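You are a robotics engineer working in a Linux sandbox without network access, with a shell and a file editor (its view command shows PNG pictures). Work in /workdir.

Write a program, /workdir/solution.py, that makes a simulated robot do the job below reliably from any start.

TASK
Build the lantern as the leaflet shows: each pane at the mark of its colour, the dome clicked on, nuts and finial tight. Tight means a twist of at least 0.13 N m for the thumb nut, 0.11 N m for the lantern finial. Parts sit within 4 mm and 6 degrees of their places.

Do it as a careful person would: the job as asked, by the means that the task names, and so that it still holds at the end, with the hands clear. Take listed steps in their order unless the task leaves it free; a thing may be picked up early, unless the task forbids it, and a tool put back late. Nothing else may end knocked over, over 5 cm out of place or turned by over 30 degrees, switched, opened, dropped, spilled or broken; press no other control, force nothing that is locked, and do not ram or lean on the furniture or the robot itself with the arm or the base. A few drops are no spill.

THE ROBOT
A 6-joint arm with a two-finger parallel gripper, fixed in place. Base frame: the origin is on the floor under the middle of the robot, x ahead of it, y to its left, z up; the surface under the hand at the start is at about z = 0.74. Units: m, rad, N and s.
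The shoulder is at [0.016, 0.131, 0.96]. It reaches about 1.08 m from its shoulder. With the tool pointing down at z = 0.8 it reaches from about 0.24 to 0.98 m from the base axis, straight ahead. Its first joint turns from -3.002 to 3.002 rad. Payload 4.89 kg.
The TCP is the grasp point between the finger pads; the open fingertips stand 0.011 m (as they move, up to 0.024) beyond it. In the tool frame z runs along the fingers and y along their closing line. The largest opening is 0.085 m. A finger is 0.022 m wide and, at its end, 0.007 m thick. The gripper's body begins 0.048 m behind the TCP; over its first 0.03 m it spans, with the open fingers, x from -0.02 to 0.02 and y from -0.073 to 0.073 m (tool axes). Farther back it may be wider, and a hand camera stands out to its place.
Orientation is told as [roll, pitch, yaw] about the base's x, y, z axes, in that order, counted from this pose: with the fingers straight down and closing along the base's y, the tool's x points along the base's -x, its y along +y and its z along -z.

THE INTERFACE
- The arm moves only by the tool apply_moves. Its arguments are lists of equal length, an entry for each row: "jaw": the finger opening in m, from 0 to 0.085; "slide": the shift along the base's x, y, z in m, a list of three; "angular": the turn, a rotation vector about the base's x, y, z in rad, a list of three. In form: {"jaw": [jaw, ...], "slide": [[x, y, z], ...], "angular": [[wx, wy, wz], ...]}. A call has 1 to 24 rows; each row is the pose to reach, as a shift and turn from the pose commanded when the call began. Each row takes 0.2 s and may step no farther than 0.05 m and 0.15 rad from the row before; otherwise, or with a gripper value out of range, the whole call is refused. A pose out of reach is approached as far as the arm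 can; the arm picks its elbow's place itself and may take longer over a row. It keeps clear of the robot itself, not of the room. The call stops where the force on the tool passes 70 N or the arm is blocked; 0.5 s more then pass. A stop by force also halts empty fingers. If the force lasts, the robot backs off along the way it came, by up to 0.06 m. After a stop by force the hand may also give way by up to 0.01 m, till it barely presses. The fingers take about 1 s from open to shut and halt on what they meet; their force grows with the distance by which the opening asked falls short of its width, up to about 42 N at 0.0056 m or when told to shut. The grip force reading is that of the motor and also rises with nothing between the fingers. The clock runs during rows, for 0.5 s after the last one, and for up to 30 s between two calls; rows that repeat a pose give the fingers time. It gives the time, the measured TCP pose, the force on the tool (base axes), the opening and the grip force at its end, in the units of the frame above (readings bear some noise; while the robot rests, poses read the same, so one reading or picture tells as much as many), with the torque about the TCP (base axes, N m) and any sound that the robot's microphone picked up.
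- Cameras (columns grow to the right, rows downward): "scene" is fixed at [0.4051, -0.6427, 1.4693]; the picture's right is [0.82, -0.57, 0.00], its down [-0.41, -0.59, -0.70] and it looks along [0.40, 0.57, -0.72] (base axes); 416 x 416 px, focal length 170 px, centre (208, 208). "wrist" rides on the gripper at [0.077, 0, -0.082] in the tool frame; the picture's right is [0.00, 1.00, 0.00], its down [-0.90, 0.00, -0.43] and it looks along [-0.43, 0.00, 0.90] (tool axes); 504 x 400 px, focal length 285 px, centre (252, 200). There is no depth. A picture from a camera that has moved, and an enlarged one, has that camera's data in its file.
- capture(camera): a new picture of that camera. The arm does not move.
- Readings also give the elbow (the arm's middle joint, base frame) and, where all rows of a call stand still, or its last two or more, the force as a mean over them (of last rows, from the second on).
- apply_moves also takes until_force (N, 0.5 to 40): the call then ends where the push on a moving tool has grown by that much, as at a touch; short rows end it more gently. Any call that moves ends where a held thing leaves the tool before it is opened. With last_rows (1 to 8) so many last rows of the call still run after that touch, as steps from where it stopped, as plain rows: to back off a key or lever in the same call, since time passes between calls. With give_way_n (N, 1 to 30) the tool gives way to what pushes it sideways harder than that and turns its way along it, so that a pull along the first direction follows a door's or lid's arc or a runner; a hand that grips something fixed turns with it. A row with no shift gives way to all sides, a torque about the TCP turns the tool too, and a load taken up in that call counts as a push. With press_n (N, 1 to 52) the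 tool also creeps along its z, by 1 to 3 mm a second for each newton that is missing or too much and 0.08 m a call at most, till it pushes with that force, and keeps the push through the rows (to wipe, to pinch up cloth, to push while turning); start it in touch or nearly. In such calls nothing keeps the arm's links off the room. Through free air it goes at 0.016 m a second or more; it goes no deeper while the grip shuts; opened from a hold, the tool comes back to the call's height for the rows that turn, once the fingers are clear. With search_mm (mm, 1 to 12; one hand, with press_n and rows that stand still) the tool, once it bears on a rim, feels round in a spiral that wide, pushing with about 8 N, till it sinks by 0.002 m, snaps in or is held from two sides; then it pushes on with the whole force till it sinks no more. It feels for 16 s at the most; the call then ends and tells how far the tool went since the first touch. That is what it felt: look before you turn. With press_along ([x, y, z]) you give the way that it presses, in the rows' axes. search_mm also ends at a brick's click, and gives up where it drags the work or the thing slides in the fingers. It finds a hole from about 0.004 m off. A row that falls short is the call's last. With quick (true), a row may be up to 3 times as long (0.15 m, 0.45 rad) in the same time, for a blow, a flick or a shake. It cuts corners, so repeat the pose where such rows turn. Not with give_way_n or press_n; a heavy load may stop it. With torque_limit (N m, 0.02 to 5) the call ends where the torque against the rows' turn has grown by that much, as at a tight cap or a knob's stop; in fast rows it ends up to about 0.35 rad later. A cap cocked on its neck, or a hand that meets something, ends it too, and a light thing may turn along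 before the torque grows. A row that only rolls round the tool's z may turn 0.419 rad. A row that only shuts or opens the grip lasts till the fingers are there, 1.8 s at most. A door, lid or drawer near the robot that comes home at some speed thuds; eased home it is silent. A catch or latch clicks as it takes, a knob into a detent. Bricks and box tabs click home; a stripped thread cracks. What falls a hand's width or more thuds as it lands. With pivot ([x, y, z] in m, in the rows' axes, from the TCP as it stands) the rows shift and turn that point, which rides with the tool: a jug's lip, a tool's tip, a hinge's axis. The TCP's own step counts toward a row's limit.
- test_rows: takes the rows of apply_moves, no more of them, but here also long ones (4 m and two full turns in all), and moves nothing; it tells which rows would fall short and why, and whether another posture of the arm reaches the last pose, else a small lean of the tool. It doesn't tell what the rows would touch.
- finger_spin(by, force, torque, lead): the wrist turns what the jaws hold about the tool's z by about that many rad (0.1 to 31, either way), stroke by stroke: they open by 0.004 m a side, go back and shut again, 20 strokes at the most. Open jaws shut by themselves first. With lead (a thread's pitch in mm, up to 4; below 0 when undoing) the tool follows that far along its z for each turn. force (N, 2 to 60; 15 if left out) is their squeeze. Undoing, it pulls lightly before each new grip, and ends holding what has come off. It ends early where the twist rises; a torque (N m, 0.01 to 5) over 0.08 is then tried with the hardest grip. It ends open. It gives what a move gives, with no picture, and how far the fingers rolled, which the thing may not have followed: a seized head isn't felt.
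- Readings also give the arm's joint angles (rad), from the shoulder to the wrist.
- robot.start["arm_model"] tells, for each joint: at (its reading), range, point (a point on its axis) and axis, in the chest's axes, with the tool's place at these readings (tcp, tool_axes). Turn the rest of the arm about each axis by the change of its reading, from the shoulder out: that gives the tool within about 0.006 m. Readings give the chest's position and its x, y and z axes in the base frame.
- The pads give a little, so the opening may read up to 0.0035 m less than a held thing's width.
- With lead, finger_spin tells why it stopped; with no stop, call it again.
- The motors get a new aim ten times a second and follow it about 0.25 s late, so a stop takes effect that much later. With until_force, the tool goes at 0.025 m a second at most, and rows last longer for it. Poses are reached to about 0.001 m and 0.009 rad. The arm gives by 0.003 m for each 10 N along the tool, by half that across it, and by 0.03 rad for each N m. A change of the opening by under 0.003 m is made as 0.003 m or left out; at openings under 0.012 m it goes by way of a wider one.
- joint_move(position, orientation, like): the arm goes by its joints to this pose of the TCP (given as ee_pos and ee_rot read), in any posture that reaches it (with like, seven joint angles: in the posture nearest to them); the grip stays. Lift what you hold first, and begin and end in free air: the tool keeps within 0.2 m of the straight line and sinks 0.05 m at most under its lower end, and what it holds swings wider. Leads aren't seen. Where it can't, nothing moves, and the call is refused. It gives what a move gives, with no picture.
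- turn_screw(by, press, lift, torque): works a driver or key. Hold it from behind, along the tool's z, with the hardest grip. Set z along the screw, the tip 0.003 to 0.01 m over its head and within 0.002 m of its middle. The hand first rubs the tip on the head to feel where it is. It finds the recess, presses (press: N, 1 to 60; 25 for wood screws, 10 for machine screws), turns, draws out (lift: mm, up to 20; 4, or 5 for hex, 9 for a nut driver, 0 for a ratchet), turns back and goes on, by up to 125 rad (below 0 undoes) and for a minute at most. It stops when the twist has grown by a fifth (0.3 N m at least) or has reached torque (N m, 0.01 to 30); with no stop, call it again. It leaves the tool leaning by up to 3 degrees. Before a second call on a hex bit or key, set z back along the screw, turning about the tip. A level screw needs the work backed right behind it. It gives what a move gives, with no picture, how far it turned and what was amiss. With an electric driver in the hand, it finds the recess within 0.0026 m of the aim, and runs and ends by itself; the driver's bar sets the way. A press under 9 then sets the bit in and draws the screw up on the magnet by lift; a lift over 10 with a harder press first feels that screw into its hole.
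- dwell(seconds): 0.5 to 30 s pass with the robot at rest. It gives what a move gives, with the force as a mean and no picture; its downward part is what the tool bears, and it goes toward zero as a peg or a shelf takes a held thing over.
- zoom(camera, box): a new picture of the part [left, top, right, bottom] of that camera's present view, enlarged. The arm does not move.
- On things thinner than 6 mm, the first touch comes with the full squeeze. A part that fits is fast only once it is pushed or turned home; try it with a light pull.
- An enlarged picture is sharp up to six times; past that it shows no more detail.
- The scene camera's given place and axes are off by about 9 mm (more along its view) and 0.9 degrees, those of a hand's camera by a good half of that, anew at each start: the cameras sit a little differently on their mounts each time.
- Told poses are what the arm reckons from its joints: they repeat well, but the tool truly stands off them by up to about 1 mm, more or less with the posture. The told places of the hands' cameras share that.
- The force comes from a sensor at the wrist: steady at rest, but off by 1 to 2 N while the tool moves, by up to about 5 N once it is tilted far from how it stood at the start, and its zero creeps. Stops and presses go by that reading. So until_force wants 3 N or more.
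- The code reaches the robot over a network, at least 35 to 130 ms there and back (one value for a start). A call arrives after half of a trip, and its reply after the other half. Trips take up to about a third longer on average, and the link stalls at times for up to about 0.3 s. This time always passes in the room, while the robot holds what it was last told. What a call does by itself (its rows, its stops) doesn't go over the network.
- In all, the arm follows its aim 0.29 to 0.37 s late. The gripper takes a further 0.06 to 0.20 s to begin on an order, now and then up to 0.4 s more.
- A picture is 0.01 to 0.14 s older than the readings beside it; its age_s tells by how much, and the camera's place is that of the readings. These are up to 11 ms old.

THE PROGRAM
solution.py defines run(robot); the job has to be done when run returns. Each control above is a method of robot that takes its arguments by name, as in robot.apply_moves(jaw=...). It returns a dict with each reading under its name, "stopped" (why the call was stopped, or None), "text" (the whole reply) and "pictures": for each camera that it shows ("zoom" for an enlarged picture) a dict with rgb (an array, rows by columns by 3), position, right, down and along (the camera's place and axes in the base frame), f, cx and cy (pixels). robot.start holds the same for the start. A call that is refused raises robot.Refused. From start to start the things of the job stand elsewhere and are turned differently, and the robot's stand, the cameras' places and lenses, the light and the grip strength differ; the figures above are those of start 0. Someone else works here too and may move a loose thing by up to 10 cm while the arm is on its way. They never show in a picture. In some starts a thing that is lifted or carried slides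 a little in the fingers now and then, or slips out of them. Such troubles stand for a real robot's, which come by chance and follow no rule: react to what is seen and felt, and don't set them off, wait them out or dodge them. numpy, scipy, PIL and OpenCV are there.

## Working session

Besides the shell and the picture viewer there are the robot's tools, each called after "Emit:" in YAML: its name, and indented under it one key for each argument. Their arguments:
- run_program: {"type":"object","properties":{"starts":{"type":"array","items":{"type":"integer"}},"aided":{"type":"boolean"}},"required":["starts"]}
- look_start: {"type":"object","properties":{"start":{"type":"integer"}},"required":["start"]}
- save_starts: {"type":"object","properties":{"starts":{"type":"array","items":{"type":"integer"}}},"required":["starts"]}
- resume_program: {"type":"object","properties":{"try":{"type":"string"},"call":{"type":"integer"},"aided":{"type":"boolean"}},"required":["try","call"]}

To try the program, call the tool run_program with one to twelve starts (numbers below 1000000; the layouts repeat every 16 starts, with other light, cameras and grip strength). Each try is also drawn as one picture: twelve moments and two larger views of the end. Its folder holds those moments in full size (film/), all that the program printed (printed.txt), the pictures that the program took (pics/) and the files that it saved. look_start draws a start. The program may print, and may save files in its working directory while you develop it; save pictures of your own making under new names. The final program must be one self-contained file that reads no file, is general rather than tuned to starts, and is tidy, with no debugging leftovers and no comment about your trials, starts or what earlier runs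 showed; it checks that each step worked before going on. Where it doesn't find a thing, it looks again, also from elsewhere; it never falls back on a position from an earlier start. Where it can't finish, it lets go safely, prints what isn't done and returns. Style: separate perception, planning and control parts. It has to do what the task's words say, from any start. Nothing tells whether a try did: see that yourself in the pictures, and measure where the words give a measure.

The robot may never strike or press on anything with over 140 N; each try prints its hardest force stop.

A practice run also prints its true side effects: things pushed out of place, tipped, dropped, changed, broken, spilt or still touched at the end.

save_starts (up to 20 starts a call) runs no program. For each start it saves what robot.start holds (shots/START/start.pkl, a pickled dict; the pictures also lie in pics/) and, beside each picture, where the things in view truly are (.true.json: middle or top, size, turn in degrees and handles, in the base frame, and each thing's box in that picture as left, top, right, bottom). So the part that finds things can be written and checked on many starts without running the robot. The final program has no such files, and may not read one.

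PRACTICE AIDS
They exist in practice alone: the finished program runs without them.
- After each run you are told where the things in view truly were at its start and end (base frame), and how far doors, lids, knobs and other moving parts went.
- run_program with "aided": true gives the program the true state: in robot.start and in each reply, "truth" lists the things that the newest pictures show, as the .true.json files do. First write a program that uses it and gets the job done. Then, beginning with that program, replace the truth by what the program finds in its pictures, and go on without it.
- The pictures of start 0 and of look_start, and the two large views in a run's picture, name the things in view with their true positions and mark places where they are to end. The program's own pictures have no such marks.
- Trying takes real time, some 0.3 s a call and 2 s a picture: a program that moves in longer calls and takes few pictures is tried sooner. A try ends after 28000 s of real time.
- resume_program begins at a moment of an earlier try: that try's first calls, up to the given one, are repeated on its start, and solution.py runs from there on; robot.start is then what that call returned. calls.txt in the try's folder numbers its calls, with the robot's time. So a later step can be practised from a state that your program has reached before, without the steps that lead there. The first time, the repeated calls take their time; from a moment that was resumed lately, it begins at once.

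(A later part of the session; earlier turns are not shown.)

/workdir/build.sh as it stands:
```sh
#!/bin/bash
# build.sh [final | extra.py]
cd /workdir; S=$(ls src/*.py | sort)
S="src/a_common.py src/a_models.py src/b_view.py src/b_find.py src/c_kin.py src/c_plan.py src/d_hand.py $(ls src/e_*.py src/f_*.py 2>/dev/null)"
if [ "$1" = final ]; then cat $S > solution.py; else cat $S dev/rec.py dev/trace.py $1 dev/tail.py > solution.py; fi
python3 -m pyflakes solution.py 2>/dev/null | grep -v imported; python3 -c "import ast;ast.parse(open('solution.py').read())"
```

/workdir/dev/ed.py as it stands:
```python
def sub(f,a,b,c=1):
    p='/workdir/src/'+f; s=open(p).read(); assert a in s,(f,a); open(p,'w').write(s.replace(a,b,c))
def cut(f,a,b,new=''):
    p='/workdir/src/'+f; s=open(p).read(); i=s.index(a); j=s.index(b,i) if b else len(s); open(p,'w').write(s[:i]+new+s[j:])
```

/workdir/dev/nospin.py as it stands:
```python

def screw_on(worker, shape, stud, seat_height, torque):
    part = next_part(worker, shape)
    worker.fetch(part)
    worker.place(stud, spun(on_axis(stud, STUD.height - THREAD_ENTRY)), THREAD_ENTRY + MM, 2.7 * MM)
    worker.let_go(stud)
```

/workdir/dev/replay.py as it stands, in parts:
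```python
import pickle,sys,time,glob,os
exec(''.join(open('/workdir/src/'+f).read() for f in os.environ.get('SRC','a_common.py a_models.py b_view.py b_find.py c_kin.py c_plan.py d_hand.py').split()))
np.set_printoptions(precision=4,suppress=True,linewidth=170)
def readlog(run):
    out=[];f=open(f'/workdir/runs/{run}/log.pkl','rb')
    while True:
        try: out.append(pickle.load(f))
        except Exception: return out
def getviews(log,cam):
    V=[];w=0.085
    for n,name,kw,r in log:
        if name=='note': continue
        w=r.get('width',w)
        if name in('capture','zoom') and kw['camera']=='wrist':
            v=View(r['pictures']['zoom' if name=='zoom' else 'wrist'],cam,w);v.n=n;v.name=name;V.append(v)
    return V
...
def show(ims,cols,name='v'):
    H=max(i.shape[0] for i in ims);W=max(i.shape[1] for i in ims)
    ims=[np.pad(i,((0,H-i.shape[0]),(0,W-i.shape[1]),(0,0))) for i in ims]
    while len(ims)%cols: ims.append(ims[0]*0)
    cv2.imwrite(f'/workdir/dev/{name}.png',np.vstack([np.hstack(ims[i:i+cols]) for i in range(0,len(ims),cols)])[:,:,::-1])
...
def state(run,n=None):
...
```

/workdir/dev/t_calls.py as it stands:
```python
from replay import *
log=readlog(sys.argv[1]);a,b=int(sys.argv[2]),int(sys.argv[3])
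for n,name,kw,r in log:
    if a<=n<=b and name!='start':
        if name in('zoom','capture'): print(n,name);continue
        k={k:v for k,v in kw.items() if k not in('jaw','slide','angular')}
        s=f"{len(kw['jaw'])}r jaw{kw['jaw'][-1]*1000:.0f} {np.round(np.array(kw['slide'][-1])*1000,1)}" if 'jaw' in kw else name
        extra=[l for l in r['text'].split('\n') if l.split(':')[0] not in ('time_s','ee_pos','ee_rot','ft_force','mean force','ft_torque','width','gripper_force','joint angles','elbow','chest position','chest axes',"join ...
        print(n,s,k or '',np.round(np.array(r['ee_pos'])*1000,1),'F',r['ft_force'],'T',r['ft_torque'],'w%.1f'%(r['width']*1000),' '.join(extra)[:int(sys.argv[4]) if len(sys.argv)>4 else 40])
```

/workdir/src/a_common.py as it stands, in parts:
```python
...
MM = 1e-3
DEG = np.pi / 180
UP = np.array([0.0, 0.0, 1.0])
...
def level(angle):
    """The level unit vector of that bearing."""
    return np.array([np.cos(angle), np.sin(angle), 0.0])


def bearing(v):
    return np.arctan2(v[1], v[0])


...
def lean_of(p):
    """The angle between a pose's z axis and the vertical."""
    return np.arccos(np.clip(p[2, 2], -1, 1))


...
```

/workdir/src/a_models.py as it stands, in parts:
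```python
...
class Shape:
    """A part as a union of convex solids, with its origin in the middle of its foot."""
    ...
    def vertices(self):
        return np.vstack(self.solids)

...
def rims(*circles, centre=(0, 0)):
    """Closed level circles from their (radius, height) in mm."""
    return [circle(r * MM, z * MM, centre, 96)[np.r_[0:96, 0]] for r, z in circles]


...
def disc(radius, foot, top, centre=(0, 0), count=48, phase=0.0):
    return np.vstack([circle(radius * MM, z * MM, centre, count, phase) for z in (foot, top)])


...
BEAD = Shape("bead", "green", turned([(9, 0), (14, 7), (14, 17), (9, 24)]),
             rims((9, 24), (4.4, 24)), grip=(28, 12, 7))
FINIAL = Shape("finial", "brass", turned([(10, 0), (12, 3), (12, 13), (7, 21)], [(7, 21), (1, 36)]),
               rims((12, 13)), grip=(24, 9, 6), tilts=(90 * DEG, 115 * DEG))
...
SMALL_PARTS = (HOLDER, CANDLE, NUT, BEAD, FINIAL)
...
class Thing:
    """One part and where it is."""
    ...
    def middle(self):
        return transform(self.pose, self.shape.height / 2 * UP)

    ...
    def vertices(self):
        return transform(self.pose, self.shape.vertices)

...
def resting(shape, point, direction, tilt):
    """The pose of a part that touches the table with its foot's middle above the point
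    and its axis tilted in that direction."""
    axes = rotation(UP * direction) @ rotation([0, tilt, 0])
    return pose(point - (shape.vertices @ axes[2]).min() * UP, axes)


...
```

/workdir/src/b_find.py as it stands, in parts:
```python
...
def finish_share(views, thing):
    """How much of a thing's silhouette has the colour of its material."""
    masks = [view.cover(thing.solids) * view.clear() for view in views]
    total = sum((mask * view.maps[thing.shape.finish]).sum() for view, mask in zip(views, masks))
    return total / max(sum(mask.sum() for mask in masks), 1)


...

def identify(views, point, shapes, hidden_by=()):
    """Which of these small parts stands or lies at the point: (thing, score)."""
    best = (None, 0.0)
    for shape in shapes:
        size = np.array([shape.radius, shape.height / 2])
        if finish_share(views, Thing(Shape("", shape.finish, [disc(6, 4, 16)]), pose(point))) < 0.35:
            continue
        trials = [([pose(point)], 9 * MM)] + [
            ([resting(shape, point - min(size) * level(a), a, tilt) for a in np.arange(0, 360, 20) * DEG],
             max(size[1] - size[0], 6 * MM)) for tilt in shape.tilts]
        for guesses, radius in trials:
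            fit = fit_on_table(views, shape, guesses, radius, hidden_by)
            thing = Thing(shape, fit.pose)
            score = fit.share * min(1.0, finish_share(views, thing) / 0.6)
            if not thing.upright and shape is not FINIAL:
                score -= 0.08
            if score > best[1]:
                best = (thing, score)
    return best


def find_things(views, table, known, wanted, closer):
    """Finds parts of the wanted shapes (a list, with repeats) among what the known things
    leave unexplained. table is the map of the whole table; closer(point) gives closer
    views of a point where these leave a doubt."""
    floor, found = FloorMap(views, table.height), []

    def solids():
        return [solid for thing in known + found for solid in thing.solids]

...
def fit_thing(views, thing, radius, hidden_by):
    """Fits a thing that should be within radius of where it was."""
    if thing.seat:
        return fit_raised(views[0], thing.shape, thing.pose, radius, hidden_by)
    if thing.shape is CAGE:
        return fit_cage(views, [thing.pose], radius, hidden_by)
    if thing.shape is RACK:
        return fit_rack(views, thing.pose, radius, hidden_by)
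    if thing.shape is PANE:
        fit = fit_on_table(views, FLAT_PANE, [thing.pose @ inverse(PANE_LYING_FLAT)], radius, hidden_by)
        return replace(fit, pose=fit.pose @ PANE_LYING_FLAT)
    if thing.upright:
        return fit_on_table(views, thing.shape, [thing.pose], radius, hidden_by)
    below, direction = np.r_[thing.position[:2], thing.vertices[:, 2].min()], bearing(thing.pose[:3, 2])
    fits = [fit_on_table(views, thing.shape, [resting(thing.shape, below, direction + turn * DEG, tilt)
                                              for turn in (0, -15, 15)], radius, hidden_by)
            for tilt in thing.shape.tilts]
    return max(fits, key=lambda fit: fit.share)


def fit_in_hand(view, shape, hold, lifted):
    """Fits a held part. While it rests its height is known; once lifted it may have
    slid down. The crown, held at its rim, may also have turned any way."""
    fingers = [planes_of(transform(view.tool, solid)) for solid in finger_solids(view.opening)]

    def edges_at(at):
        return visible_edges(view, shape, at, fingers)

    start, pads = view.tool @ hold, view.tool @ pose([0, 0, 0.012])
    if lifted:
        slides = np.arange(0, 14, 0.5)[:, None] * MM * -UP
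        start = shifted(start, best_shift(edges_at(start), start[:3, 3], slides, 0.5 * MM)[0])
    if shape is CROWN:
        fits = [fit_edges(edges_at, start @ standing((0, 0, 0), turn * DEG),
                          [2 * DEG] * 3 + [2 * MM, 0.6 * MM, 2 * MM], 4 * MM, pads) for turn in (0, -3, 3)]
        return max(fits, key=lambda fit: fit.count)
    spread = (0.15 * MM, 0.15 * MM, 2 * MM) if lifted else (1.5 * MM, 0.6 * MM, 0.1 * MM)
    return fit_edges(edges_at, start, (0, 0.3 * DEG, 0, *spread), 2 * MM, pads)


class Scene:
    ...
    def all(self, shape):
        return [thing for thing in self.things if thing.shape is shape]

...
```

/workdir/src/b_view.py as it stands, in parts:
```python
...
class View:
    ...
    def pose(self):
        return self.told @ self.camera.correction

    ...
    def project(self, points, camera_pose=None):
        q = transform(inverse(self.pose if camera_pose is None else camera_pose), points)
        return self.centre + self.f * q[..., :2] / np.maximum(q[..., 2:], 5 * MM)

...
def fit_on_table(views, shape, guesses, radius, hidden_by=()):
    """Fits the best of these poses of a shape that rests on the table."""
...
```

Emit:
resume_program:
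  try: "023_start31"
  call: 60
  aided: true

```text
start 31: the program ran to its end; ended at 529 s after 233 calls; force stops 0; side effects: none; picture: runs/029_start31/film.png
truly, at the start (base frame, m): lantern cage middle [0.761, 0.45, 0.807], turned 90.0 degrees; lantern pane middle [0.52, 0.819, 0.798], turned 18.0 degrees; lantern pane middle [0.541, 0.75, 0.798], turned 18.0 degrees; lantern pane middle [0.563, 0.681, 0.798], turned 18.0 degrees; lantern pane middle [0.585, 0.613, 0.798], turned 18.0 degrees; lantern pane middle [0.735, 0.832, 0.798], turned -8.0 degrees; lantern pane middle [0.725, 0.761, 0.798], turned -8.0 degrees; lantern pane middle [0.716, 0.69, 0.798], turned -8.0 degrees; lantern pane middle [0.706, 0.618, 0.798], turned -8.0 degrees; candle holder middle [0.81, 0.647, 0.774], turned 22.0 degrees; short candle middle [0.76, 0.321, 0.769], turned 37.0 degrees; lantern crown middle [0.48, 0.339, 0.75], turned 37.0 degrees; lantern bead middle [0.802, 0.077, 0.752], turned 111.0 degrees; thumb nut middle [0.53, 0.027, 0.751], turned -143.0 degrees; thumb nut middle [0.598, 0.069, 0.751], turned -167.0 degrees; thumb nut middle [0.739, 0.166, 0.751], turned -80.0 degrees
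truly, at the end (base frame, m): lantern cage middle [0.761, 0.45, 0.807], turned 90.0 degrees; lantern pane middle [0.52, 0.819, 0.798], turned 18.0 degrees; lantern pane middle [0.541, 0.75, 0.798], turned 18.0 degrees; lantern pane middle [0.488, 0.547, 0.742], turned -158.0 degrees; lantern pane middle [0.585, 0.613, 0.798], turned 18.0 degrees; lantern pane middle [0.735, 0.832, 0.798], turned -8.0 degrees; lantern pane middle [0.725, 0.761, 0.798], turned -8.0 degrees; lantern pane middle [0.716, 0.69, 0.798], turned -8.0 degrees; lantern pane middle [0.706, 0.618, 0.798], turned -8.0 degrees; candle holder middle [0.437, 0.137, 0.774], turned 125.0 degrees; short candle middle [0.624, 0.205, 0.769], turned -101.0 degrees; lantern crown middle [0.48, 0.339, 0.75], turned 37.0 degrees; thumb nut middle [0.598, 0.069, 0.751], turned -167.0 degrees; lantern dome middle [0.883, 0.217, 0.804], turned -5.0 degrees
```

```bash
cd /workdir; grep -v true-held runs/029_start31/trace.txt | cut -c1-120 | head -100
```

```text
[60] --- t=122 []
[60]   grasp blue pane [0.561 0.681 0.748] lean 0 w 4
[63]   refit rack [ 0.2 -0.6  0. ] r[0. 0. 0.] 1.00 112
[71]     heard  thud
[72] DROPPED 
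[72] TROUBLE forced drop
[73]   SEARCH blue pane
[100] TROUBLE the blue pane is nowhere to be seen
[100] TROUBLE no grasp reaches the blue pane
[100] FAILED pane
[101] --- t=199 []
[101]   grasp candle [0.758 0.322 0.74 ] lean 0 w 20
[104]   refit candle [ 0.7 -0.1  0. ] r[0. 0. 0.] 0.82 148
[110]   hold candle [ 0.6 -0.3  0.1] r[-0.  -0.2 -0. ] 0.86 261 w20.1
[113]     heard  thud
[114] DROPPED 
[114] TROUBLE forced drop
[115]   SEARCH candle
[122]   found candle [0.618 0.21  0.75 ] upright False
[122]   grasp candle [0.618 0.21  0.75 ] lean 45 w 20
[126]   refit candle [0.2 0.6 0. ] r[-0.  -0.  -0.1] 0.93 179
[132]   hold candle [0.3 0.1 0.1] r[-0.  -0.1  0. ] 0.68 153 w20.1
[135]   hold candle [0.1 0.  0.8] r[-0.  -0.2  0. ] 0.81 182 w20.1
[139]   lower -0.3 [-2.9  1.   0.1]
[141]   grasp candle [0.624 0.205 0.74 ] lean 0 w 20
[144]   refit candle [0.8 0.5 0. ] r[0. 0. 0.] 0.99 243
[151]   hold candle [-0.3 -0.1  0. ] r[ 0.  -0.1 -0. ] 0.85 263 w20.1
[154]   hold candle [-0.1 -0.   0.1] r[ 0. -0. -0.] 0.87 271 w20.1
[158]   lower -0.1 [-0.5 -0.1  0.5]
[160] --- t=301 []
[160]   grasp thumb nut [0.529 0.028 0.74 ] lean 0 w 20
[163]   refit thumb nut [ 0.3 -0.1  0. ] r[0. 0. 0.] 0.95 355
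[168]   hold thumb nut [ 0.  -0.1  0. ] r[-0. -0. -0.] 0.97 393 w20.1
[172] DROPPED 
[172] TROUBLE forced drop
[173]   SEARCH thumb nut
[180]   found thumb nut [ 0.549 -0.101  0.74 ] upright True
[180]   grasp thumb nut [ 0.549 -0.101  0.74 ] lean 0 w 20
[183]   refit thumb nut [-0.4 -0.1  0. ] r[0. 0. 0.] 0.90 337
[189]   hold thumb nut [-0.7 -0.1 -0. ] r[-0.  0. -0.] 0.94 287 w18.8
[192]   hold thumb nut [ 0.1 -0.  -0.1] r[ 0.  0. -0.] 0.94 285 w18.8
[195]   lower 0.1 [ 0.  -0.1  1. ]
[197] --- t=363 []
[197]   grasp bead [0.801 0.078 0.74 ] lean 0 w 28
[200]   refit bead [0.2 0.  0. ] r[0. 0. 0.] 0.89 360
[207]   hold bead [-0.9 -0.1 -0. ] r[-0.   0.1 -0. ] 0.94 373 w26.1
[210]     heard  thud
[211] DROPPED 
[211] TROUBLE forced drop
[212]   SEARCH bead
[219]   found bead [ 0.706 -0.073  0.74 ] upright True
[219]   grasp bead [ 0.706 -0.073  0.74 ] lean 0 w 28
[222]   refit bead [1.4 0.  0. ] r[0. 0. 0.] 0.53 215
[227]   hold bead [-0.4  0.  -0. ] r[-0.  0.  0.] 0.66 312 w28.7
[230]   hold bead [ 0.  -0.1 -0.4] r[-0.  0.  0.] 0.62 293 w28.7
[233]   lower 0.2 [ 0.  -0.1  1.3]
[235] --- t=427 []
[235]   grasp candle holder [0.808 0.647 0.74 ] lean 30 w 32
[238]   refit candle holder [ 0.9 -0.2  0. ] r[0. 0. 0.] 0.98 427
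[244]   hold candle holder [ 0.8 -0.   0.1] r[ 0.  0. -0.] 0.97 633 w30.4
[248]   hold candle holder [-0.3  0.   0.2] r[-0.  -0.1  0. ] 0.96 629 w30.4
[252]   lower 0.5 [1.1 0.6 2.2]
[254]   grasp candle holder [0.41  0.606 0.74 ] lean 0 w 32
[257]   refit candle holder [-0.6 -0.1  0. ] r[0. 0. 0.] 0.94 466
[263]   hold candle holder [-0.4 -0.1 -0.1] r[ 0.  -0.1  0. ] 0.96 487 w30.4
[266]     heard  thud
[267] DROPPED 
[267] TROUBLE forced drop
[268]   SEARCH candle holder
[275]   found candle holder [0.45 0.12 0.74] upright True
[275]   grasp candle holder [0.45 0.12 0.74] lean 0 w 32
[278]   refit candle holder [0.1 0.1 0. ] r[0. 0. 0.] 0.92 422
[284]   hold candle holder [-0.4 -0.1 -0.1] r[ 0.  0. -0.] 0.94 557 w32.0
[287]   hold candle holder [ 0.  -0.  -0.1] r[-0.  -0.1 -0. ] 0.91 541 w32.0
[291]   lower -0.1 [-0.6 -0.3  0.8]
[293] --- t=529 end
[293] END
```

```bash
cd /workdir/dev && cat t_show.py; python3 t_calls.py 029_start31 72 82 100;  python3 - <<'EOF'
from replay import *
log=readlog('029_start31');cam,sc=state('029_start31',101);V={v.n:v for v in getviews(log,cam)}
print(list(V)[:20])
show([V[n].rgb.astype(np.uint8)[::1] for n in [k for k in V if 73<k<82][:3]+[219,222,227]],3)
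for n,name,kw,r in log:
    if n in (219,222,227,230):
        print(n,[(t['centre'],t['tilt'],t['yaw']) for t in r.get('truth',[]) if 'bead' in t['name']])
EOF
```

```text
from replay import *
run=sys.argv[1];log=readlog(run);cam=Camera();V=getviews(log,cam)
sel=eval(sys.argv[2]);sc=float(sys.argv[3]);cols=int(sys.argv[4])
ims=[]
for v in (V[sel] if isinstance(sel,slice) else [v for v in V if v.n in sel]):
    im=cv2.resize(v.rgb.astype(np.uint8),None,fx=sc,fy=sc,interpolation=cv2.INTER_AREA);cv2.putText(im,str(v.n),(3,12),0,.45,(255,255,255),1);ims.append(im)
show(ims,cols);print(len(V))
72 2r jaw0 [0. 0. 0.]  [401.1 550.3 972. ] F [0.1, -0.6, -0.2] T [0.07, 0.0, -0.01] w0.0 
73 4r jaw0 [ 0.  0. 28.]  [400.9 549.7 999.8] F [-0.1, -0.8, 0.1] T [0.13, -0.02, -0.03] w0.0 
74 4r jaw0 [0.  0.  0.2]  [400.9 549.7 999.7] F [0.1, -0.4, 0.2] T [0.07, 0.0, -0.03] w0.0 
75 20r jaw0 [-25.   18.7 135.7]  [ 376.1  568.6 1135.4] F [0.2, -0.6, -0.4] T [0.1, -0.02, -0.02] w0.0 
76 zoom
77 17r jaw0 [46.9  3.8  0.1]  [ 422.8  572.4 1135.9] F [0.5, -0.4, 0.5] T [0.07, 0.06, -0.02] w0.0 
78 zoom
79 17r jaw0 [ -2.3 -46.7  -0.4]  [ 420.5  525.7 1135.5] F [-0.1, -0.6, 0.1] T [0.09, -0.03, -0.01] w0.0 
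80 zoom
81 20r jaw0 [  34.7 -669.     4.5]  [ 454.9 -143.3 1139.8] F [-0.2, -0.6, 0.5] T [0.12, -0.04, 0.0] w0.0 
82 capture
[63, 76, 78, 80, 82, 84, 86, 88, 90, 92, 94, 96, 98, 100, 104, 110, 118, 120, 122, 126]
219 [([0.707, -0.073, 0.754], 123, 75.0)]
222 [([0.707, -0.073, 0.754], 123, 75.0)]
227 [([0.707, -0.072, 0.754], 123, 75.0)]
230 [([0.7, -0.113, 0.773], 123, 76.0)]
```

View /workdir/dev/v.png

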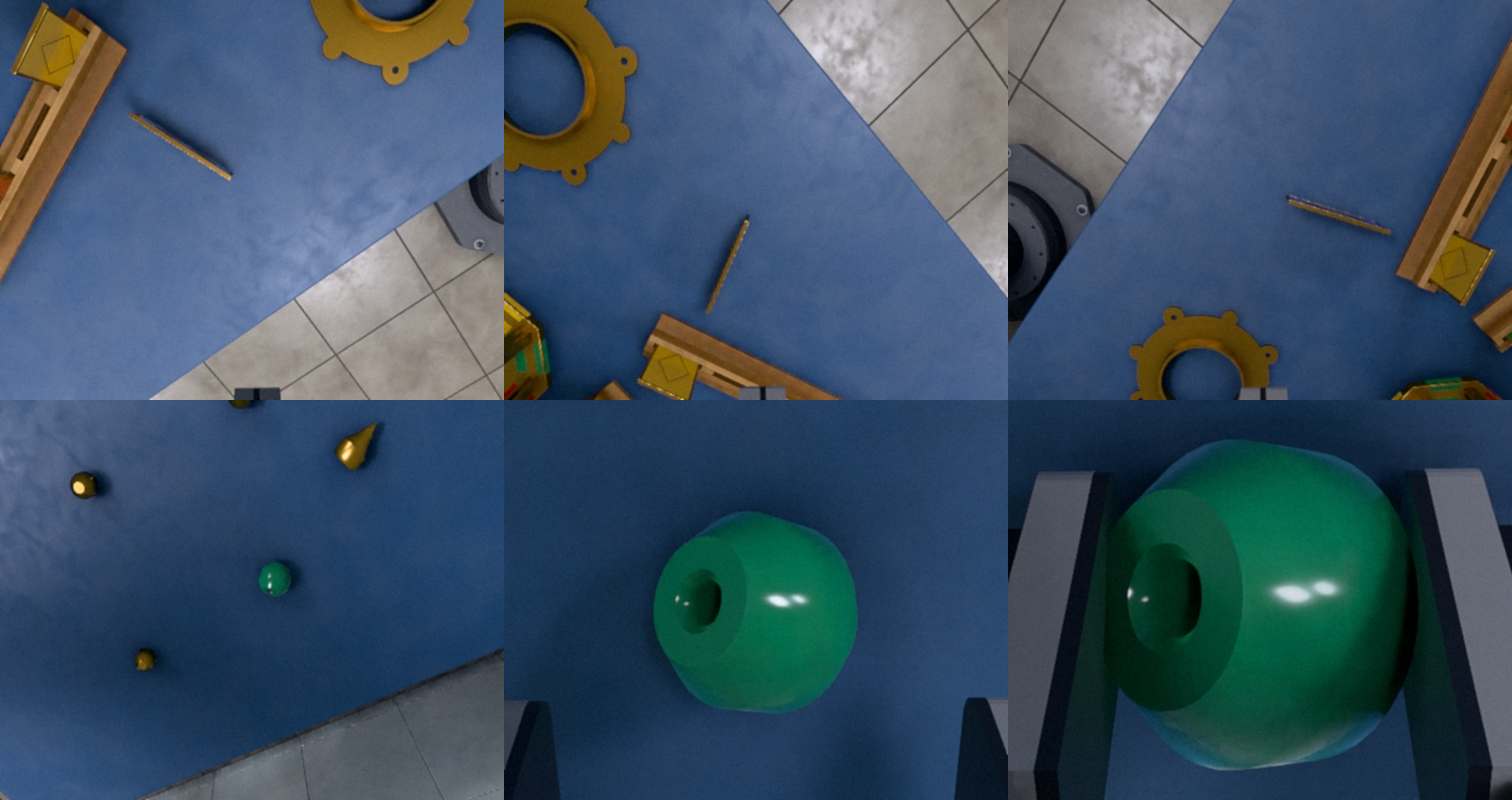

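```bash
cd /workdir/dev && python3 - <<'EOF'
from replay import *
log=readlog('029_start31');last=None
for n,name,kw,r in log:
    c=[(t['centre'],t['size'],t['tilt'],t['yaw']) for t in r.get('truth') or [] if 'lantern pane' in t['name'] and t['centre'][1]<0.6]
    if c and c!=last: print(n,c);last=c
cam,sc=state('029_start31',101);V={v.n:v for v in getviews(log,cam)}
p=np.array([.488,.547,.742]);ims=[]
for n,v in V.items():
    c=v.project(p).astype(int)
    if (c>30).all() and (c<v.size-30).all():
        im=np.pad(v.rgb,((120,120),(120,120),(0,0)))[c[1]:c[1]+240,c[0]:c[0]+240].astype(np.uint8).copy();cv2.putText(im,str(n),(2,12),0,.5,(255,255,255));ims.append(im)
show(ims[:12],6)
EOF
```

```text
70 [([0.401, 0.549, 0.921], [0.004, 0.052, 0.1], 0, -67.0)]
71 [([0.472, 0.578, 0.766], [0.004, 0.052, 0.1], 90, -68.0)]
265 [([0.488, 0.547, 0.742], [0.004, 0.052, 0.1], 90, -158.0)]
```

View /workdir/dev/v.png

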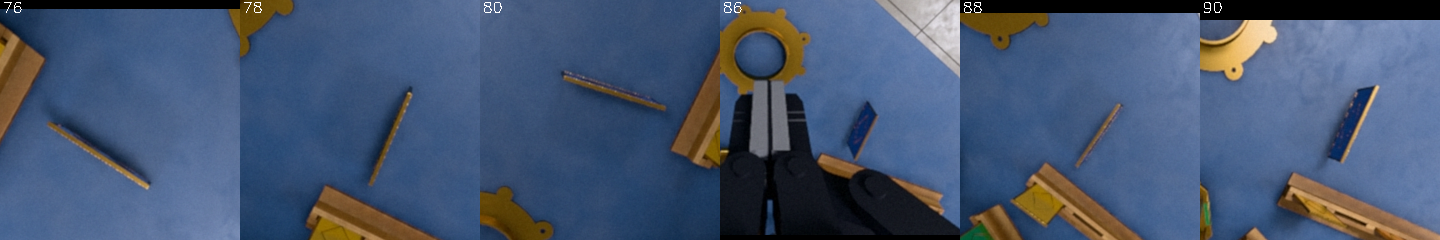

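```bash
cd /workdir/dev && python3 - <<'EOF'
from ed import *
sub('a_models.py','rims((9, 24), (4.4, 24)), grip=(28, 12, 7))','rims((9, 0), (4.4, 0), (9, 24), (4.4, 24)), grip=(28, 12, 7), tilts=(90 * DEG, 56 * DEG))')
cut('b_find.py','def identify','def find_things','''def fit_resting(views, shape, point, hidden_by=()):
    """Fits a small part at a point of the table in each of the ways in which it can rest."""
    half = shape.height / 2
    fits = [fit_on_table(views, shape, [pose(point)], 9 * MM, hidden_by)]
    for tilt in shape.tilts:
        guesses = [resting(shape, point - min(shape.radius, half) * np.sin(tilt) * level(a), a, tilt)
                   for a in np.arange(0, 360, 20) * DEG]
        fits.append(fit_on_table(views, shape, guesses, max(half - shape.radius, 6 * MM), hidden_by))
    return fits


def identify(views, point, shapes, hidden_by=()):
    """Which of these small parts stands or lies at the point: (thing, score)."""
    best = (None, 0.0)
    for shape in shapes:
        if finish_share(views, Thing(Shape("", shape.finish, [disc(6, 4, 16)]), pose(point))) < 0.35:
            continue
        for fit in fit_resting(views, shape, point, hidden_by):
            thing = Thing(shape, fit.pose)
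            score = fit.share * min(1.0, finish_share(views, thing) / 0.6)
            if not thing.upright and shape is not FINIAL:
                score -= 0.08
            if score > best[1]:
                best = (thing, score)
    return best


''')
cut('b_find.py','''    if thing.upright:
        return fit_on_table(views, thing.shape, [thing.pose]''','def fit_in_hand','''    fit = fit_on_table(views, thing.shape, [thing.pose], radius, hidden_by)
    if thing.shape in SMALL_PARTS and fit.share < 0.75:     # it may have rolled or tipped
        below = np.r_[thing.middle[:2], thing.vertices[:, 2].min()]
        other = max(fit_resting(views, thing.shape, below, hidden_by), key=lambda fit: fit.share)
        if other.share > max(fit.share + 0.1, 0.7):
            return other
    return fit


''')
EOF
python3 - <<'EOF'
from replay import *
log=readlog('029_start31');cam,sc=state('029_start31',235);V={v.n:v for v in getviews(log,cam)}
t=Thing(BEAD,pose([0.706,-0.073,sc.height]));t0=time.time()
f=fit_thing([V[222]],t,0.012,[]);print(f.share,f.count,lean_of(f.pose)/DEG,Thing(BEAD,f.pose).middle,time.time()-t0)
print([(round(f.share,2),round(lean_of(f.pose)/DEG)) for f in fit_resting([V[222]],BEAD,t.position)])
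t=Thing(BEAD,pose([0.801,0.078,sc.height]));print([(round(f.share,2),round(lean_of(f.pose)/DEG)) for f in fit_resting([V[200]],BEAD,t.position)])
log=readlog('028_start27');cam,sc=state('028_start27',569);V={v.n:v for v in getviews(log,cam)}
v=V[502];t=Thing(FINIAL,resting(FINIAL,np.array([0.884,0.01,sc.height]),0.33,90*DEG));print([(round(f.share,2),round(lean_of(f.pose)/DEG)) for f in fit_resting([v],FINIAL,t.middle*[1,1,0]+sc.height*UP)])
for d in np.arange(-1,1,.25):
  t=Thing(FINIAL,resting(FINIAL,np.array([0.784,-0.194,sc.height]),-2.1+d,90*DEG));f=fit_thing([V[520]],t,0.012,[]);print(round(d,2),round(f.share,2),round(lean_of(f.pose)/DEG),round(bearing(f.pose[:3,2]),2))
EOF
cd .. && ./build.sh dev/nospin.py
```

```text
0.9354838709677419 377 55.99999999999999 [ 0.706  -0.0724  0.7542] 0.34624218940734863
[(0.53, 0), (0.74, 90), (0.94, 56)]
[(0.89, 0), (0.61, 90), (0.52, 56)]
[(0.6, 0), (0.97, 90), (0.52, 115)]
-1.0 0.27 90 -3.03
-0.75 0.14 90 -2.96
-0.5 0.18 90 -1.97
-0.25 0.1 90 -2.16
0.0 0.1 90 -2.08
0.25 0.1 90 -1.56
0.5 0.13 90 -1.44
0.75 0.13 90 -1.41
```

```bash
cd /workdir/dev && python3 - <<'EOF'
from ed import *
sub('b_find.py','def fit_resting(views, shape, point, hidden_by=()):\n    """Fits a small part at a point','def fit_resting(views, shape, point, radius, hidden_by):\n    """Fits a small part near a point')
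sub('b_find.py','[pose(point)], 9 * MM, hidden_by)]','[pose(point)], radius, hidden_by)]')
sub('b_find.py','max(half - shape.radius, 6 * MM), hidden_by))','max(half - shape.radius, radius), hidden_by))')
sub('b_find.py','fit_resting(views, shape, point, hidden_by):\n            thing','fit_resting(views, shape, point, 8 * MM, hidden_by):\n            thing')
sub('b_find.py','fit_resting(views, thing.shape, below, hidden_by)','fit_resting(views, thing.shape, below, radius, hidden_by)')
EOF
python3 - <<'EOF'
from replay import *
log=readlog('028_start27');cam,sc=state('028_start27',569);V={v.n:v for v in getviews(log,cam)}
for d in np.arange(1.6,3.3,.25):
  t=Thing(FINIAL,resting(FINIAL,np.array([0.784,-0.194,sc.height]),d,90*DEG));f=fit_thing([V[520]],t,0.012,[]);print(round(d,2),round(f.share,2),round(lean_of(f.pose)/DEG),round(bearing(f.pose[:3,2]),2))
EOF
cd .. && ./build.sh dev/nospin.py
```

```text
1.6 0.93 115 1.71
1.85 0.93 115 1.71
2.1 0.93 115 1.71
2.35 0.24 90 2.2
2.6 0.2 90 2.49
2.85 0.2 90 2.96
3.1 0.26 90 -3.03
```

Emit:
run_program:
  starts: [37,38,39,40,41,44,45,46,47,32]
  aided: true

```text
start 37: the program ran to its end; ended at 959 s after 491 calls; force stops 0; side effects: none; picture: runs/030_start37/film.png
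truly, at the start (base frame, m): lantern cage middle [0.597, 0.103, 0.807], turned -11.0 degrees; lantern pane middle [0.565, 0.486, 0.798], turned 8.0 degrees; lantern pane middle [0.576, 0.414, 0.798], turned 8.0 degrees; lantern pane middle [0.586, 0.343, 0.798], turned 8.0 degrees; lantern pane middle [0.597, 0.272, 0.798], turned 8.0 degrees; lantern pane middle [0.814, 0.538, 0.798], turned -10.0 degrees; lantern pane middle [0.802, 0.467, 0.798], turned -10.0 degrees; lantern pane middle [0.79, 0.396, 0.798], turned -10.0 degrees; lantern pane middle [0.778, 0.325, 0.798], turned -10.0 degrees; candle holder middle [0.753, 0.202, 0.774], turned 154.0 degrees; short candle middle [0.666, -0.032, 0.769], turned -162.0 degrees; lantern crown middle [0.494, -0.129, 0.75], turned -102.0 degrees; lantern bead middle [0.756, -0.379, 0.752], turned -124.0 degrees; thumb nut middle [0.638, -0.128, 0.751], turned -123.0 degrees; thumb nut middle [0.618, -0.318, 0.751], turned 134.0 degrees; thumb nut middle [0.644, -0.215, 0.751], turned -166.0 degrees
truly, at the end (base frame, m): lantern cage middle [0.596, 0.104, 0.807], turned -11.0 degrees; lantern pane middle [0.523, 0.118, 0.81], turned -11.0 degrees; lantern pane middle [0.554, 0.165, 0.81], turned -56.0 degrees; lantern pane middle [0.612, 0.176, 0.81], turned -101.0 degrees; lantern crown middle [0.595, 0.103, 0.872], turned -101.0 degrees; lantern bead middle [0.596, 0.103, 0.974], turned -75.0 degrees; thumb nut middle [0.517, 0.088, 0.882], turned 105.0 degrees; thumb nut middle [0.58, 0.183, 0.882], turned 123.0 degrees; thumb nut middle [0.676, 0.119, 0.882], turned 63.0 degrees; thumb nut middle [0.612, 0.024, 0.882], turned -50.0 degrees; lantern dome middle [0.595, 0.103, 0.931], turned -92.0 degrees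; lantern finial middle [0.595, 0.103, 1.009], turned -176.0 degrees

start 38: the program did not end by itself; ended at 95 s after 47 calls; force stops 0; side effects: none; picture: runs/030_start38/film.png
truly, at the start (base frame, m): lantern cage middle [0.52, 0.344, 0.807], turned -174.0 degrees; lantern pane middle [0.502, 0.742, 0.798], turned -13.0 degrees; lantern pane middle [0.486, 0.672, 0.798], turned -13.0 degrees; lantern pane middle [0.469, 0.602, 0.798], turned -13.0 degrees; lantern pane middle [0.453, 0.531, 0.798], turned -13.0 degrees; lantern pane middle [0.66, 0.777, 0.798], turned -8.0 degrees; lantern pane middle [0.65, 0.705, 0.798], turned -8.0 degrees; lantern pane middle [0.639, 0.634, 0.798], turned -8.0 degrees; lantern pane middle [0.629, 0.563, 0.798], turned -8.0 degrees; candle holder middle [0.767, 0.527, 0.774], turned -44.0 degrees; short candle middle [0.864, 0.432, 0.769], turned 18.0 degrees; lantern crown middle [0.631, 0.137, 0.75], turned -88.0 degrees; lantern bead middle [0.793, -0.004, 0.752], turned -42.0 degrees; thumb nut middle [0.468, 0.1, 0.751], turned -39.0 degrees; thumb nut middle [0.665, -0.071, 0.751], turned -36.0 degrees; thumb nut middle [0.671, 0.0, 0.751], turned 39.0 degrees
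truly, at the end (base frame, m): lantern cage middle [0.52, 0.344, 0.807], turned -174.0 degrees; lantern pane middle [0.502, 0.742, 0.798], turned -13.0 degrees; lantern pane middle [0.486, 0.672, 0.798], turned -13.0 degrees; lantern pane middle [0.469, 0.602, 0.798], turned -13.0 degrees; lantern pane middle [0.453, 0.531, 0.798], turned -13.0 degrees; lantern pane middle [0.66, 0.777, 0.798], turned -8.0 degrees; lantern pane middle [0.65, 0.705, 0.798], turned -8.0 degrees; lantern pane middle [0.639, 0.634, 0.798], turned -8.0 degrees; lantern pane middle [0.629, 0.563, 0.798], turned -8.0 degrees; candle holder middle [0.767, 0.527, 0.774], turned -44.0 degrees; short candle middle [0.864, 0.432, 0.769], turned 18.0 degrees; lantern crown middle [0.631, 0.137, 0.75], turned -88.0 degrees; thumb nut middle [0.468, 0.1, 0.751], turned -39.0 degrees; thumb nut middle [0.665, -0.071, 0.751], turned -36.0 degrees; thumb nut middle [0.671, 0.0, 0.751], turned 39.0 degrees; lantern dome middle [0.815, 0.171, 0.804], turned -100.0 degrees

start 39: the program ran to its end; ended at 897 s after 416 calls; force stops 0; side effects: none; picture: runs/030_start39/film.png
truly, at the start (base frame, m): lantern cage middle [0.61, 0.025, 0.807], turned -177.0 degrees; lantern pane middle [0.619, 0.437, 0.798], turned -19.0 degrees; lantern pane middle [0.596, 0.369, 0.798], turned -19.0 degrees; lantern pane middle [0.572, 0.301, 0.798], turned -19.0 degrees; lantern pane middle [0.549, 0.233, 0.798], turned -19.0 degrees; lantern pane middle [0.734, 0.471, 0.798], turned -2.0 degrees; lantern pane middle [0.732, 0.399, 0.798], turned -2.0 degrees; lantern pane middle [0.73, 0.327, 0.798], turned -2.0 degrees; lantern pane middle [0.728, 0.255, 0.798], turned -2.0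 degrees; candle holder middle [0.781, 0.159, 0.774], turned -162.0 degrees; short candle middle [0.781, -0.433, 0.769], turned 125.0 degrees; lantern crown middle [0.667, -0.194, 0.75], turned -84.0 degrees; lantern bead middle [0.853, 0.029, 0.752], turned 44.0 degrees; lantern dome middle [0.847, -0.151, 0.804], turned -99.0 degrees; lantern finial middle [0.725, -0.437, 0.752], turned -143.0 degrees; pane holder middle [0.584, 0.335, 0.755], turned -109.0 degrees
truly, at the end (base frame, m): lantern cage middle [0.61, 0.025, 0.807], turned -177.0 degrees; lantern pane middle [0.615, -0.049, 0.81], turned -87.0 degrees; lantern pane middle [0.56, -0.031, 0.81], turned -132.0 degrees; lantern crown middle [0.61, 0.025, 0.872], turned -86.0 degrees; lantern bead middle [0.853, 0.029, 0.752], turned 44.0 degrees; thumb nut middle [0.683, 0.06, 0.882], turned 86.0 degrees; thumb nut middle [0.537, -0.011, 0.882], turned -33.0 degrees; thumb nut middle [0.645, -0.048, 0.882], turned -71.0 degrees; thumb nut middle [0.575, 0.098, 0.882], turned 138.0 degrees; lantern dome middle [0.61, 0.025, 0.931], turned -50.0 degrees; lantern finial middle [0.725, -0.437, 0.752], turned -143.0 degrees
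Stopped: no grasp reaches the bead. Not done: bead, finial.

start 40: the program ran to its end; ended at 981 s after 515 calls; force stops 0; side effects: none; picture: runs/030_start40/film.png
truly, at the start (base frame, m): lantern cage middle [0.733, 0.321, 0.807], turned -88.0 degrees; lantern pane middle [0.569, 0.581, 0.798], turned -15.0 degrees; lantern pane middle [0.551, 0.512, 0.798], turned -15.0 degrees; lantern pane middle [0.532, 0.442, 0.798], turned -15.0 degrees; lantern pane middle [0.514, 0.373, 0.798], turned -15.0 degrees; lantern pane middle [0.763, 0.704, 0.798], turned -19.0 degrees; lantern pane middle [0.74, 0.636, 0.798], turned -19.0 degrees; lantern pane middle [0.717, 0.567, 0.798], turned -19.0 degrees; lantern pane middle [0.694, 0.499, 0.798], turned -19.0 degrees; candle holder middle [0.879, 0.295, 0.774], turned 83.0 degrees; short candle middle [0.609, 0.219, 0.769], turned -4.0 degrees; lantern crown middle [0.715, 0.07, 0.75], turned -33.0 degrees; lantern bead middle [0.947, 0.153, 0.752], turned 123.0 degrees; thumb nut middle [0.518, -0.077, 0.751], turned 27.0 degrees; thumb nut middle [0.679, -0.105, 0.751], turned 69.0 degrees; thumb nut middle [0.627, -0.103, 0.751], turned 104.0 degrees
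truly, at the end (base frame, m): lantern cage middle [0.733, 0.321, 0.807], turned -88.0 degrees; lantern pane middle [0.678, 0.372, 0.81], turned -43.0 degrees; lantern pane middle [0.682, 0.267, 0.81], turned -133.0 degrees; lantern pane middle [0.659, 0.319, 0.81], turned 2.0 degrees; lantern crown middle [0.734, 0.322, 0.872], turned -88.0 degrees; lantern bead middle [0.734, 0.323, 0.974], turned 139.0 degrees; thumb nut middle [0.699, 0.395, 0.882], turned -54.0 degrees; thumb nut middle [0.767, 0.248, 0.882], turned 26.0 degrees; thumb nut middle [0.659, 0.288, 0.882], turned -14.0 degrees; thumb nut middle [0.807, 0.355, 0.882], turned 18.0 degrees; lantern dome middle [0.734, 0.322, 0.931], turned -65.0 degrees; lantern finial middle [0.734, 0.323, 1.009], turned 173.0 degrees

start 41: the program ran to its end; ended at 909 s after 496 calls; force stops 0; side effects: none; picture: runs/030_start41/film.png
truly, at the start (base frame, m): lantern cage middle [0.696, 0.364, 0.807], turned 85.0 degrees; lantern pane middle [0.473, 0.695, 0.798], turned 6.0 degrees; lantern pane middle [0.481, 0.624, 0.798], turned 6.0 degrees; lantern pane middle [0.488, 0.552, 0.798], turned 6.0 degrees; lantern pane middle [0.495, 0.481, 0.798], turned 6.0 degrees; lantern pane middle [0.596, 0.773, 0.798], turned 19.0 degrees; lantern pane middle [0.619, 0.705, 0.798], turned 19.0 degrees; lantern pane middle [0.642, 0.637, 0.798], turned 19.0 degrees; lantern pane middle [0.665, 0.569, 0.798], turned 19.0 degrees; candle holder middle [0.802, 0.571, 0.774], turned -58.0 degrees; short candle middle [0.748, 0.585, 0.769], turned -179.0 degrees; lantern crown middle [0.558, 0.114, 0.75], turned -110.0 degrees; lantern bead middle [0.488, -0.038, 0.752], turned -90.0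 degrees; thumb nut middle [0.6, -0.06, 0.751], turned 52.0 degrees; thumb nut middle [0.602, -0.104, 0.751], turned 154.0 degrees; thumb nut middle [0.823, -0.136, 0.751], turned 162.0 degrees
truly, at the end (base frame, m): lantern cage middle [0.696, 0.364, 0.807], turned 85.0 degrees; lantern pane middle [0.649, 0.421, 0.81], turned -50.0 degrees; lantern pane middle [0.703, 0.438, 0.81], turned -95.0 degrees; lantern pane middle [0.622, 0.371, 0.81], turned -5.0 degrees; lantern crown middle [0.696, 0.365, 0.872], turned -95.0 degrees; lantern bead middle [0.697, 0.365, 0.974], turned -35.0 degrees; thumb nut middle [0.618, 0.34, 0.882], turned 167.0 degrees; thumb nut middle [0.672, 0.441, 0.882], turned -16.0 degrees; thumb nut middle [0.72, 0.286, 0.882], turned -91.0 degrees; thumb nut middle [0.774, 0.388, 0.882], turned 36.0 degrees; lantern dome middle [0.696, 0.365, 0.931], turned 125.0 degrees; lantern finial middle [0.696, 0.365, 1.009], turned 161.0 degrees; leaflet middle [0.971, 0.398, 0.873], turned -90.0 degrees

start 44: the program did not end by itself; ended at 77 s after 47 calls; force stops 0; side effects: none; picture: runs/030_start44/film.png
truly, at the start (base frame, m): lantern cage middle [0.35, 0.558, 0.807], turned -129.0 degrees; lantern pane middle [-0.035, 0.725, 0.798], turned 61.0 degrees; lantern pane middle [0.028, 0.69, 0.798], turned 61.0 degrees; lantern pane middle [0.091, 0.656, 0.798], turned 61.0 degrees; lantern pane middle [0.154, 0.621, 0.798], turned 61.0 degrees; lantern pane middle [0.089, 0.892, 0.798], turned 37.0 degrees; lantern pane middle [0.133, 0.835, 0.798], turned 37.0 degrees; lantern pane middle [0.176, 0.777, 0.798], turned 37.0 degrees; lantern pane middle [0.219, 0.72, 0.798], turned 37.0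 degrees; candle holder middle [0.407, 0.888, 0.774], turned 74.0 degrees; short candle middle [0.276, 0.387, 0.769], turned 47.0 degrees; lantern crown middle [0.543, 0.4, 0.75], turned 40.0 degrees; lantern bead middle [0.757, 0.175, 0.752], turned -9.0 degrees; thumb nut middle [0.512, 0.19, 0.751], turned 89.0 degrees; thumb nut middle [0.61, 0.292, 0.751], turned -24.0 degrees; thumb nut middle [0.739, 0.384, 0.751], turned -78.0 degrees
truly, at the end (base frame, m): lantern cage middle [0.35, 0.558, 0.807], turned -129.0 degrees; lantern pane middle [-0.035, 0.725, 0.798], turned 61.0 degrees; lantern pane middle [0.028, 0.69, 0.798], turned 61.0 degrees; lantern pane middle [0.091, 0.656, 0.798], turned 61.0 degrees; lantern pane middle [0.154, 0.621, 0.798], turned 61.0 degrees; lantern pane middle [0.089, 0.892, 0.798], turned 37.0 degrees; lantern pane middle [0.133, 0.835, 0.798], turned 37.0 degrees; lantern pane middle [0.176, 0.777, 0.798], turned 37.0 degrees; lantern pane middle [0.219, 0.72, 0.798], turned 37.0 degrees; candle holder middle [0.407, 0.888, 0.774], turned 74.0 degrees; short candle middle [0.276, 0.387, 0.769], turned 47.0 degrees; lantern crown middle [0.543, 0.4, 0.75], turned 40.0 degrees; lantern bead middle [0.757, 0.175, 0.752], turned -9.0 degrees; thumb nut middle [0.61, 0.292, 0.751], turned -24.0 degrees; lantern dome middle [0.564, 0.63, 0.804], turned -45.0 degrees; pane holder middle [0.059, 0.673, 0.755], turned -29.0 degrees

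start 45: the program ran to its end; ended at 953 s after 482 calls; force stops 0; side effects: none; picture: runs/030_start45/film.png
truly, at the start (base frame, m): lantern cage middle [0.643, 0.366, 0.807], turned -89.0 degrees; lantern pane middle [0.467, 0.71, 0.798], turned 9.0 degrees; lantern pane middle [0.479, 0.639, 0.798], turned 9.0 degrees; lantern pane middle [0.49, 0.568, 0.798], turned 9.0 degrees; lantern pane middle [0.502, 0.497, 0.798], turned 9.0 degrees; lantern pane middle [0.604, 0.745, 0.798], turned -1.0 degrees; lantern pane middle [0.603, 0.601, 0.798], turned -1.0 degrees; lantern pane middle [0.602, 0.529, 0.798], turned -1.0 degrees; candle holder middle [0.702, 0.623, 0.774], turned 125.0 degrees; short candle middle [0.505, 0.318, 0.769], turned 33.0 degrees; lantern crown middle [0.39, 0.173, 0.75], turned -4.0 degrees; thumb nut middle [0.556, 0.025, 0.751], turned 109.0 degrees; lantern dome middle [0.804, 0.135, 0.804], turned -16.0 degrees; pane holder middle [0.485, 0.604, 0.755], turned -81.0 degrees
truly, at the end (base frame, m): lantern cage middle [0.643, 0.366, 0.807], turned -89.0 degrees; lantern pane middle [0.591, 0.313, 0.81], turned -134.0 degrees; lantern pane middle [0.644, 0.291, 0.81], turned -89.0 degrees; lantern crown middle [0.643, 0.366, 0.872], turned 1.0 degrees; lantern bead middle [0.644, 0.366, 0.974], turned -131.0 degrees; thumb nut middle [0.568, 0.334, 0.882], turned 18.0 degrees; thumb nut middle [0.611, 0.441, 0.882], turned 14.0 degrees; thumb nut middle [0.718, 0.398, 0.882], turned 132.0 degrees; thumb nut middle [0.675, 0.291, 0.882], turned -135.0 degrees; lantern dome middle [0.643, 0.366, 0.931], turned 0.0 degrees; lantern finial middle [0.643, 0.366, 1.009], turned -165.0 degrees

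start 46: the program did not end by itself; ended at 84 s after 49 calls; force stops 0; side effects: none; picture: runs/030_start46/film.png
truly, at the start (base frame, m): lantern cage middle [0.385, 0.463, 0.807], turned -42.0 degrees; lantern pane middle [0.09, 0.742, 0.798], turned 48.0 degrees; lantern pane middle [0.143, 0.694, 0.798], turned 48.0 degrees; lantern pane middle [0.197, 0.645, 0.798], turned 48.0 degrees; lantern pane middle [0.25, 0.597, 0.798], turned 48.0 degrees; lantern pane middle [0.263, 0.86, 0.798], turned 35.0 degrees; lantern pane middle [0.304, 0.801, 0.798], turned 35.0 degrees; lantern pane middle [0.345, 0.742, 0.798], turned 35.0 degrees; lantern pane middle [0.386, 0.682, 0.798], turned 35.0 degrees; candle holder middle [0.562, 0.567, 0.774], turned 29.0 degrees; short candle middle [0.532, 0.617, 0.769], turned -153.0 degrees; lantern crown middle [0.501, 0.253, 0.75], turned 17.0 degrees; lantern bead middle [0.879, 0.168, 0.752], turned -2.0 degrees; thumb nut middle [0.563, 0.071, 0.751], turned -48.0 degrees; thumb nut middle [0.739, 0.298, 0.751], turned -61.0 degrees; thumb nut middle [0.735, 0.19, 0.751], turned -74.0 degrees
truly, at the end (base frame, m): lantern cage middle [0.385, 0.463, 0.807], turned -42.0 degrees; lantern pane middle [0.09, 0.742, 0.798], turned 48.0 degrees; lantern pane middle [0.143, 0.694, 0.798], turned 48.0 degrees; lantern pane middle [0.197, 0.645, 0.798], turned 48.0 degrees; lantern pane middle [0.25, 0.597, 0.798], turned 48.0 degrees; lantern pane middle [0.263, 0.86, 0.798], turned 35.0 degrees; lantern pane middle [0.304, 0.801, 0.798], turned 35.0 degrees; lantern pane middle [0.345, 0.742, 0.798], turned 35.0 degrees; lantern pane middle [0.386, 0.682, 0.798], turned 35.0 degrees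; candle holder middle [0.562, 0.567, 0.774], turned 29.0 degrees; lantern crown middle [0.501, 0.253, 0.75], turned 17.0 degrees; lantern bead middle [0.879, 0.168, 0.752], turned -2.0 degrees; thumb nut middle [0.563, 0.071, 0.751], turned -48.0 degrees; lantern dome middle [0.76, 0.425, 0.804], turned 122.0 degrees; pane holder middle [0.17, 0.669, 0.755], turned -42.0 degrees; pane holder middle [0.325, 0.771, 0.755], turned -55.0 degrees

start 47: the program ran to its end; ended at 434 s after 216 calls; force stops 0; side effects: none; picture: runs/030_start47/film.png
truly, at the start (base frame, m): lantern cage middle [0.761, 0.449, 0.807], turned 90.0 degrees; lantern pane middle [0.52, 0.818, 0.798], turned 18.0 degrees; lantern pane middle [0.542, 0.75, 0.798], turned 18.0 degrees; lantern pane middle [0.563, 0.681, 0.798], turned 18.0 degrees; lantern pane middle [0.585, 0.612, 0.798], turned 18.0 degrees; lantern pane middle [0.735, 0.832, 0.798], turned -8.0 degrees; lantern pane middle [0.725, 0.761, 0.798], turned -8.0 degrees; lantern pane middle [0.716, 0.689, 0.798], turned -8.0 degrees; lantern pane middle [0.707, 0.618, 0.798], turned -8.0 degrees; short candle middle [0.76, 0.321, 0.769], turned 37.0 degrees; lantern crown middle [0.48, 0.339, 0.75], turned 37.0 degrees; lantern bead middle [0.802, 0.077, 0.752], turned 110.0 degrees; thumb nut middle [0.598, 0.069, 0.751], turned -167.0 degrees; thumb nut middle [0.739, 0.166, 0.751], turned -80.0 degrees; thumb nut middle [0.744, 0.065, 0.751], turned -41.0 degrees; lantern dome middle [0.883, 0.216, 0.804], turned -5.0 degrees
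truly, at the end (base frame, m): lantern cage middle [0.734, 0.436, 0.807], turned 93.0 degrees; lantern pane middle [0.52, 0.818, 0.798], turned 18.0 degrees; lantern pane middle [0.731, 0.51, 0.81], turned -87.0 degrees; lantern pane middle [0.683, 0.381, 0.81], turned -132.0 degrees; lantern pane middle [0.659, 0.432, 0.81], turned 3.0 degrees; lantern pane middle [0.735, 0.832, 0.798], turned -8.0 degrees; lantern pane middle [0.725, 0.761, 0.798], turned -8.0 degrees; lantern pane middle [0.716, 0.689, 0.798], turned -8.0 degrees; lantern pane middle [0.678, 0.486, 0.81], turned -42.0 degrees; short candle middle [0.734, 0.435, 0.839], turned -35.0 degrees; lantern crown middle [0.48, 0.339, 0.75], turned 37.0 degrees; lantern dome middle [0.883, 0.216, 0.804], turned -5.0 degrees
Stopped: no grasp reaches the blue pane. Not done: pane 5, pane 6, pane 7, pane 8, crown, thumb nut 1, thumb nut 2, thumb nut 3, thumb nut 4, dome, bead, finial.

start 32: the program ran to its end; ended at 1068 s after 550 calls; force stops 0; side effects: none; picture: runs/030_start32/film.png
truly, at the start (base frame, m): lantern cage middle [0.722, 0.36, 0.807], turned -88.0 degrees; lantern pane middle [0.506, 0.697, 0.798], turned 11.0 degrees; lantern pane middle [0.519, 0.626, 0.798], turned 11.0 degrees; lantern pane middle [0.533, 0.555, 0.798], turned 11.0 degrees; lantern pane middle [0.546, 0.484, 0.798], turned 11.0 degrees; lantern pane middle [0.78, 0.747, 0.798], turned 22.0 degrees; lantern pane middle [0.806, 0.68, 0.798], turned 22.0 degrees; lantern pane middle [0.832, 0.613, 0.798], turned 22.0 degrees; lantern pane middle [0.859, 0.546, 0.798], turned 22.0 degrees; candle holder middle [0.892, 0.35, 0.774], turned 17.0 degrees; lantern crown middle [0.452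, 0.228, 0.75], turned 19.0 degrees; lantern bead middle [0.633, -0.043, 0.752], turned -38.0 degrees; thumb nut middle [0.564, 0.049, 0.751], turned 30.0 degrees; lantern dome middle [0.733, 0.108, 0.804], turned -123.0 degrees; pane holder middle [0.526, 0.591, 0.755], turned -79.0 degrees
truly, at the end (base frame, m): lantern cage middle [0.722, 0.36, 0.807], turned -88.0 degrees; lantern pane middle [0.672, 0.305, 0.81], turned -133.0 degrees; lantern pane middle [0.648, 0.356, 0.81], turned 2.0 degrees; lantern pane middle [0.724, 0.285, 0.81], turned -88.0 degrees; lantern crown middle [0.722, 0.36, 0.872], turned 2.0 degrees; lantern bead middle [0.722, 0.36, 0.974], turned -19.0 degrees; thumb nut middle [0.688, 0.434, 0.882], turned -178.0 degrees; thumb nut middle [0.648, 0.326, 0.882], turned -161.0 degrees; thumb nut middle [0.796, 0.394, 0.882], turned 116.0 degrees; thumb nut middle [0.756, 0.286, 0.882], turned -63.0 degrees; lantern dome middle [0.722, 0.36, 0.931], turned -106.0 degrees; lantern finial middle [0.722, 0.36, 1.009], turned 83.0 degrees
```

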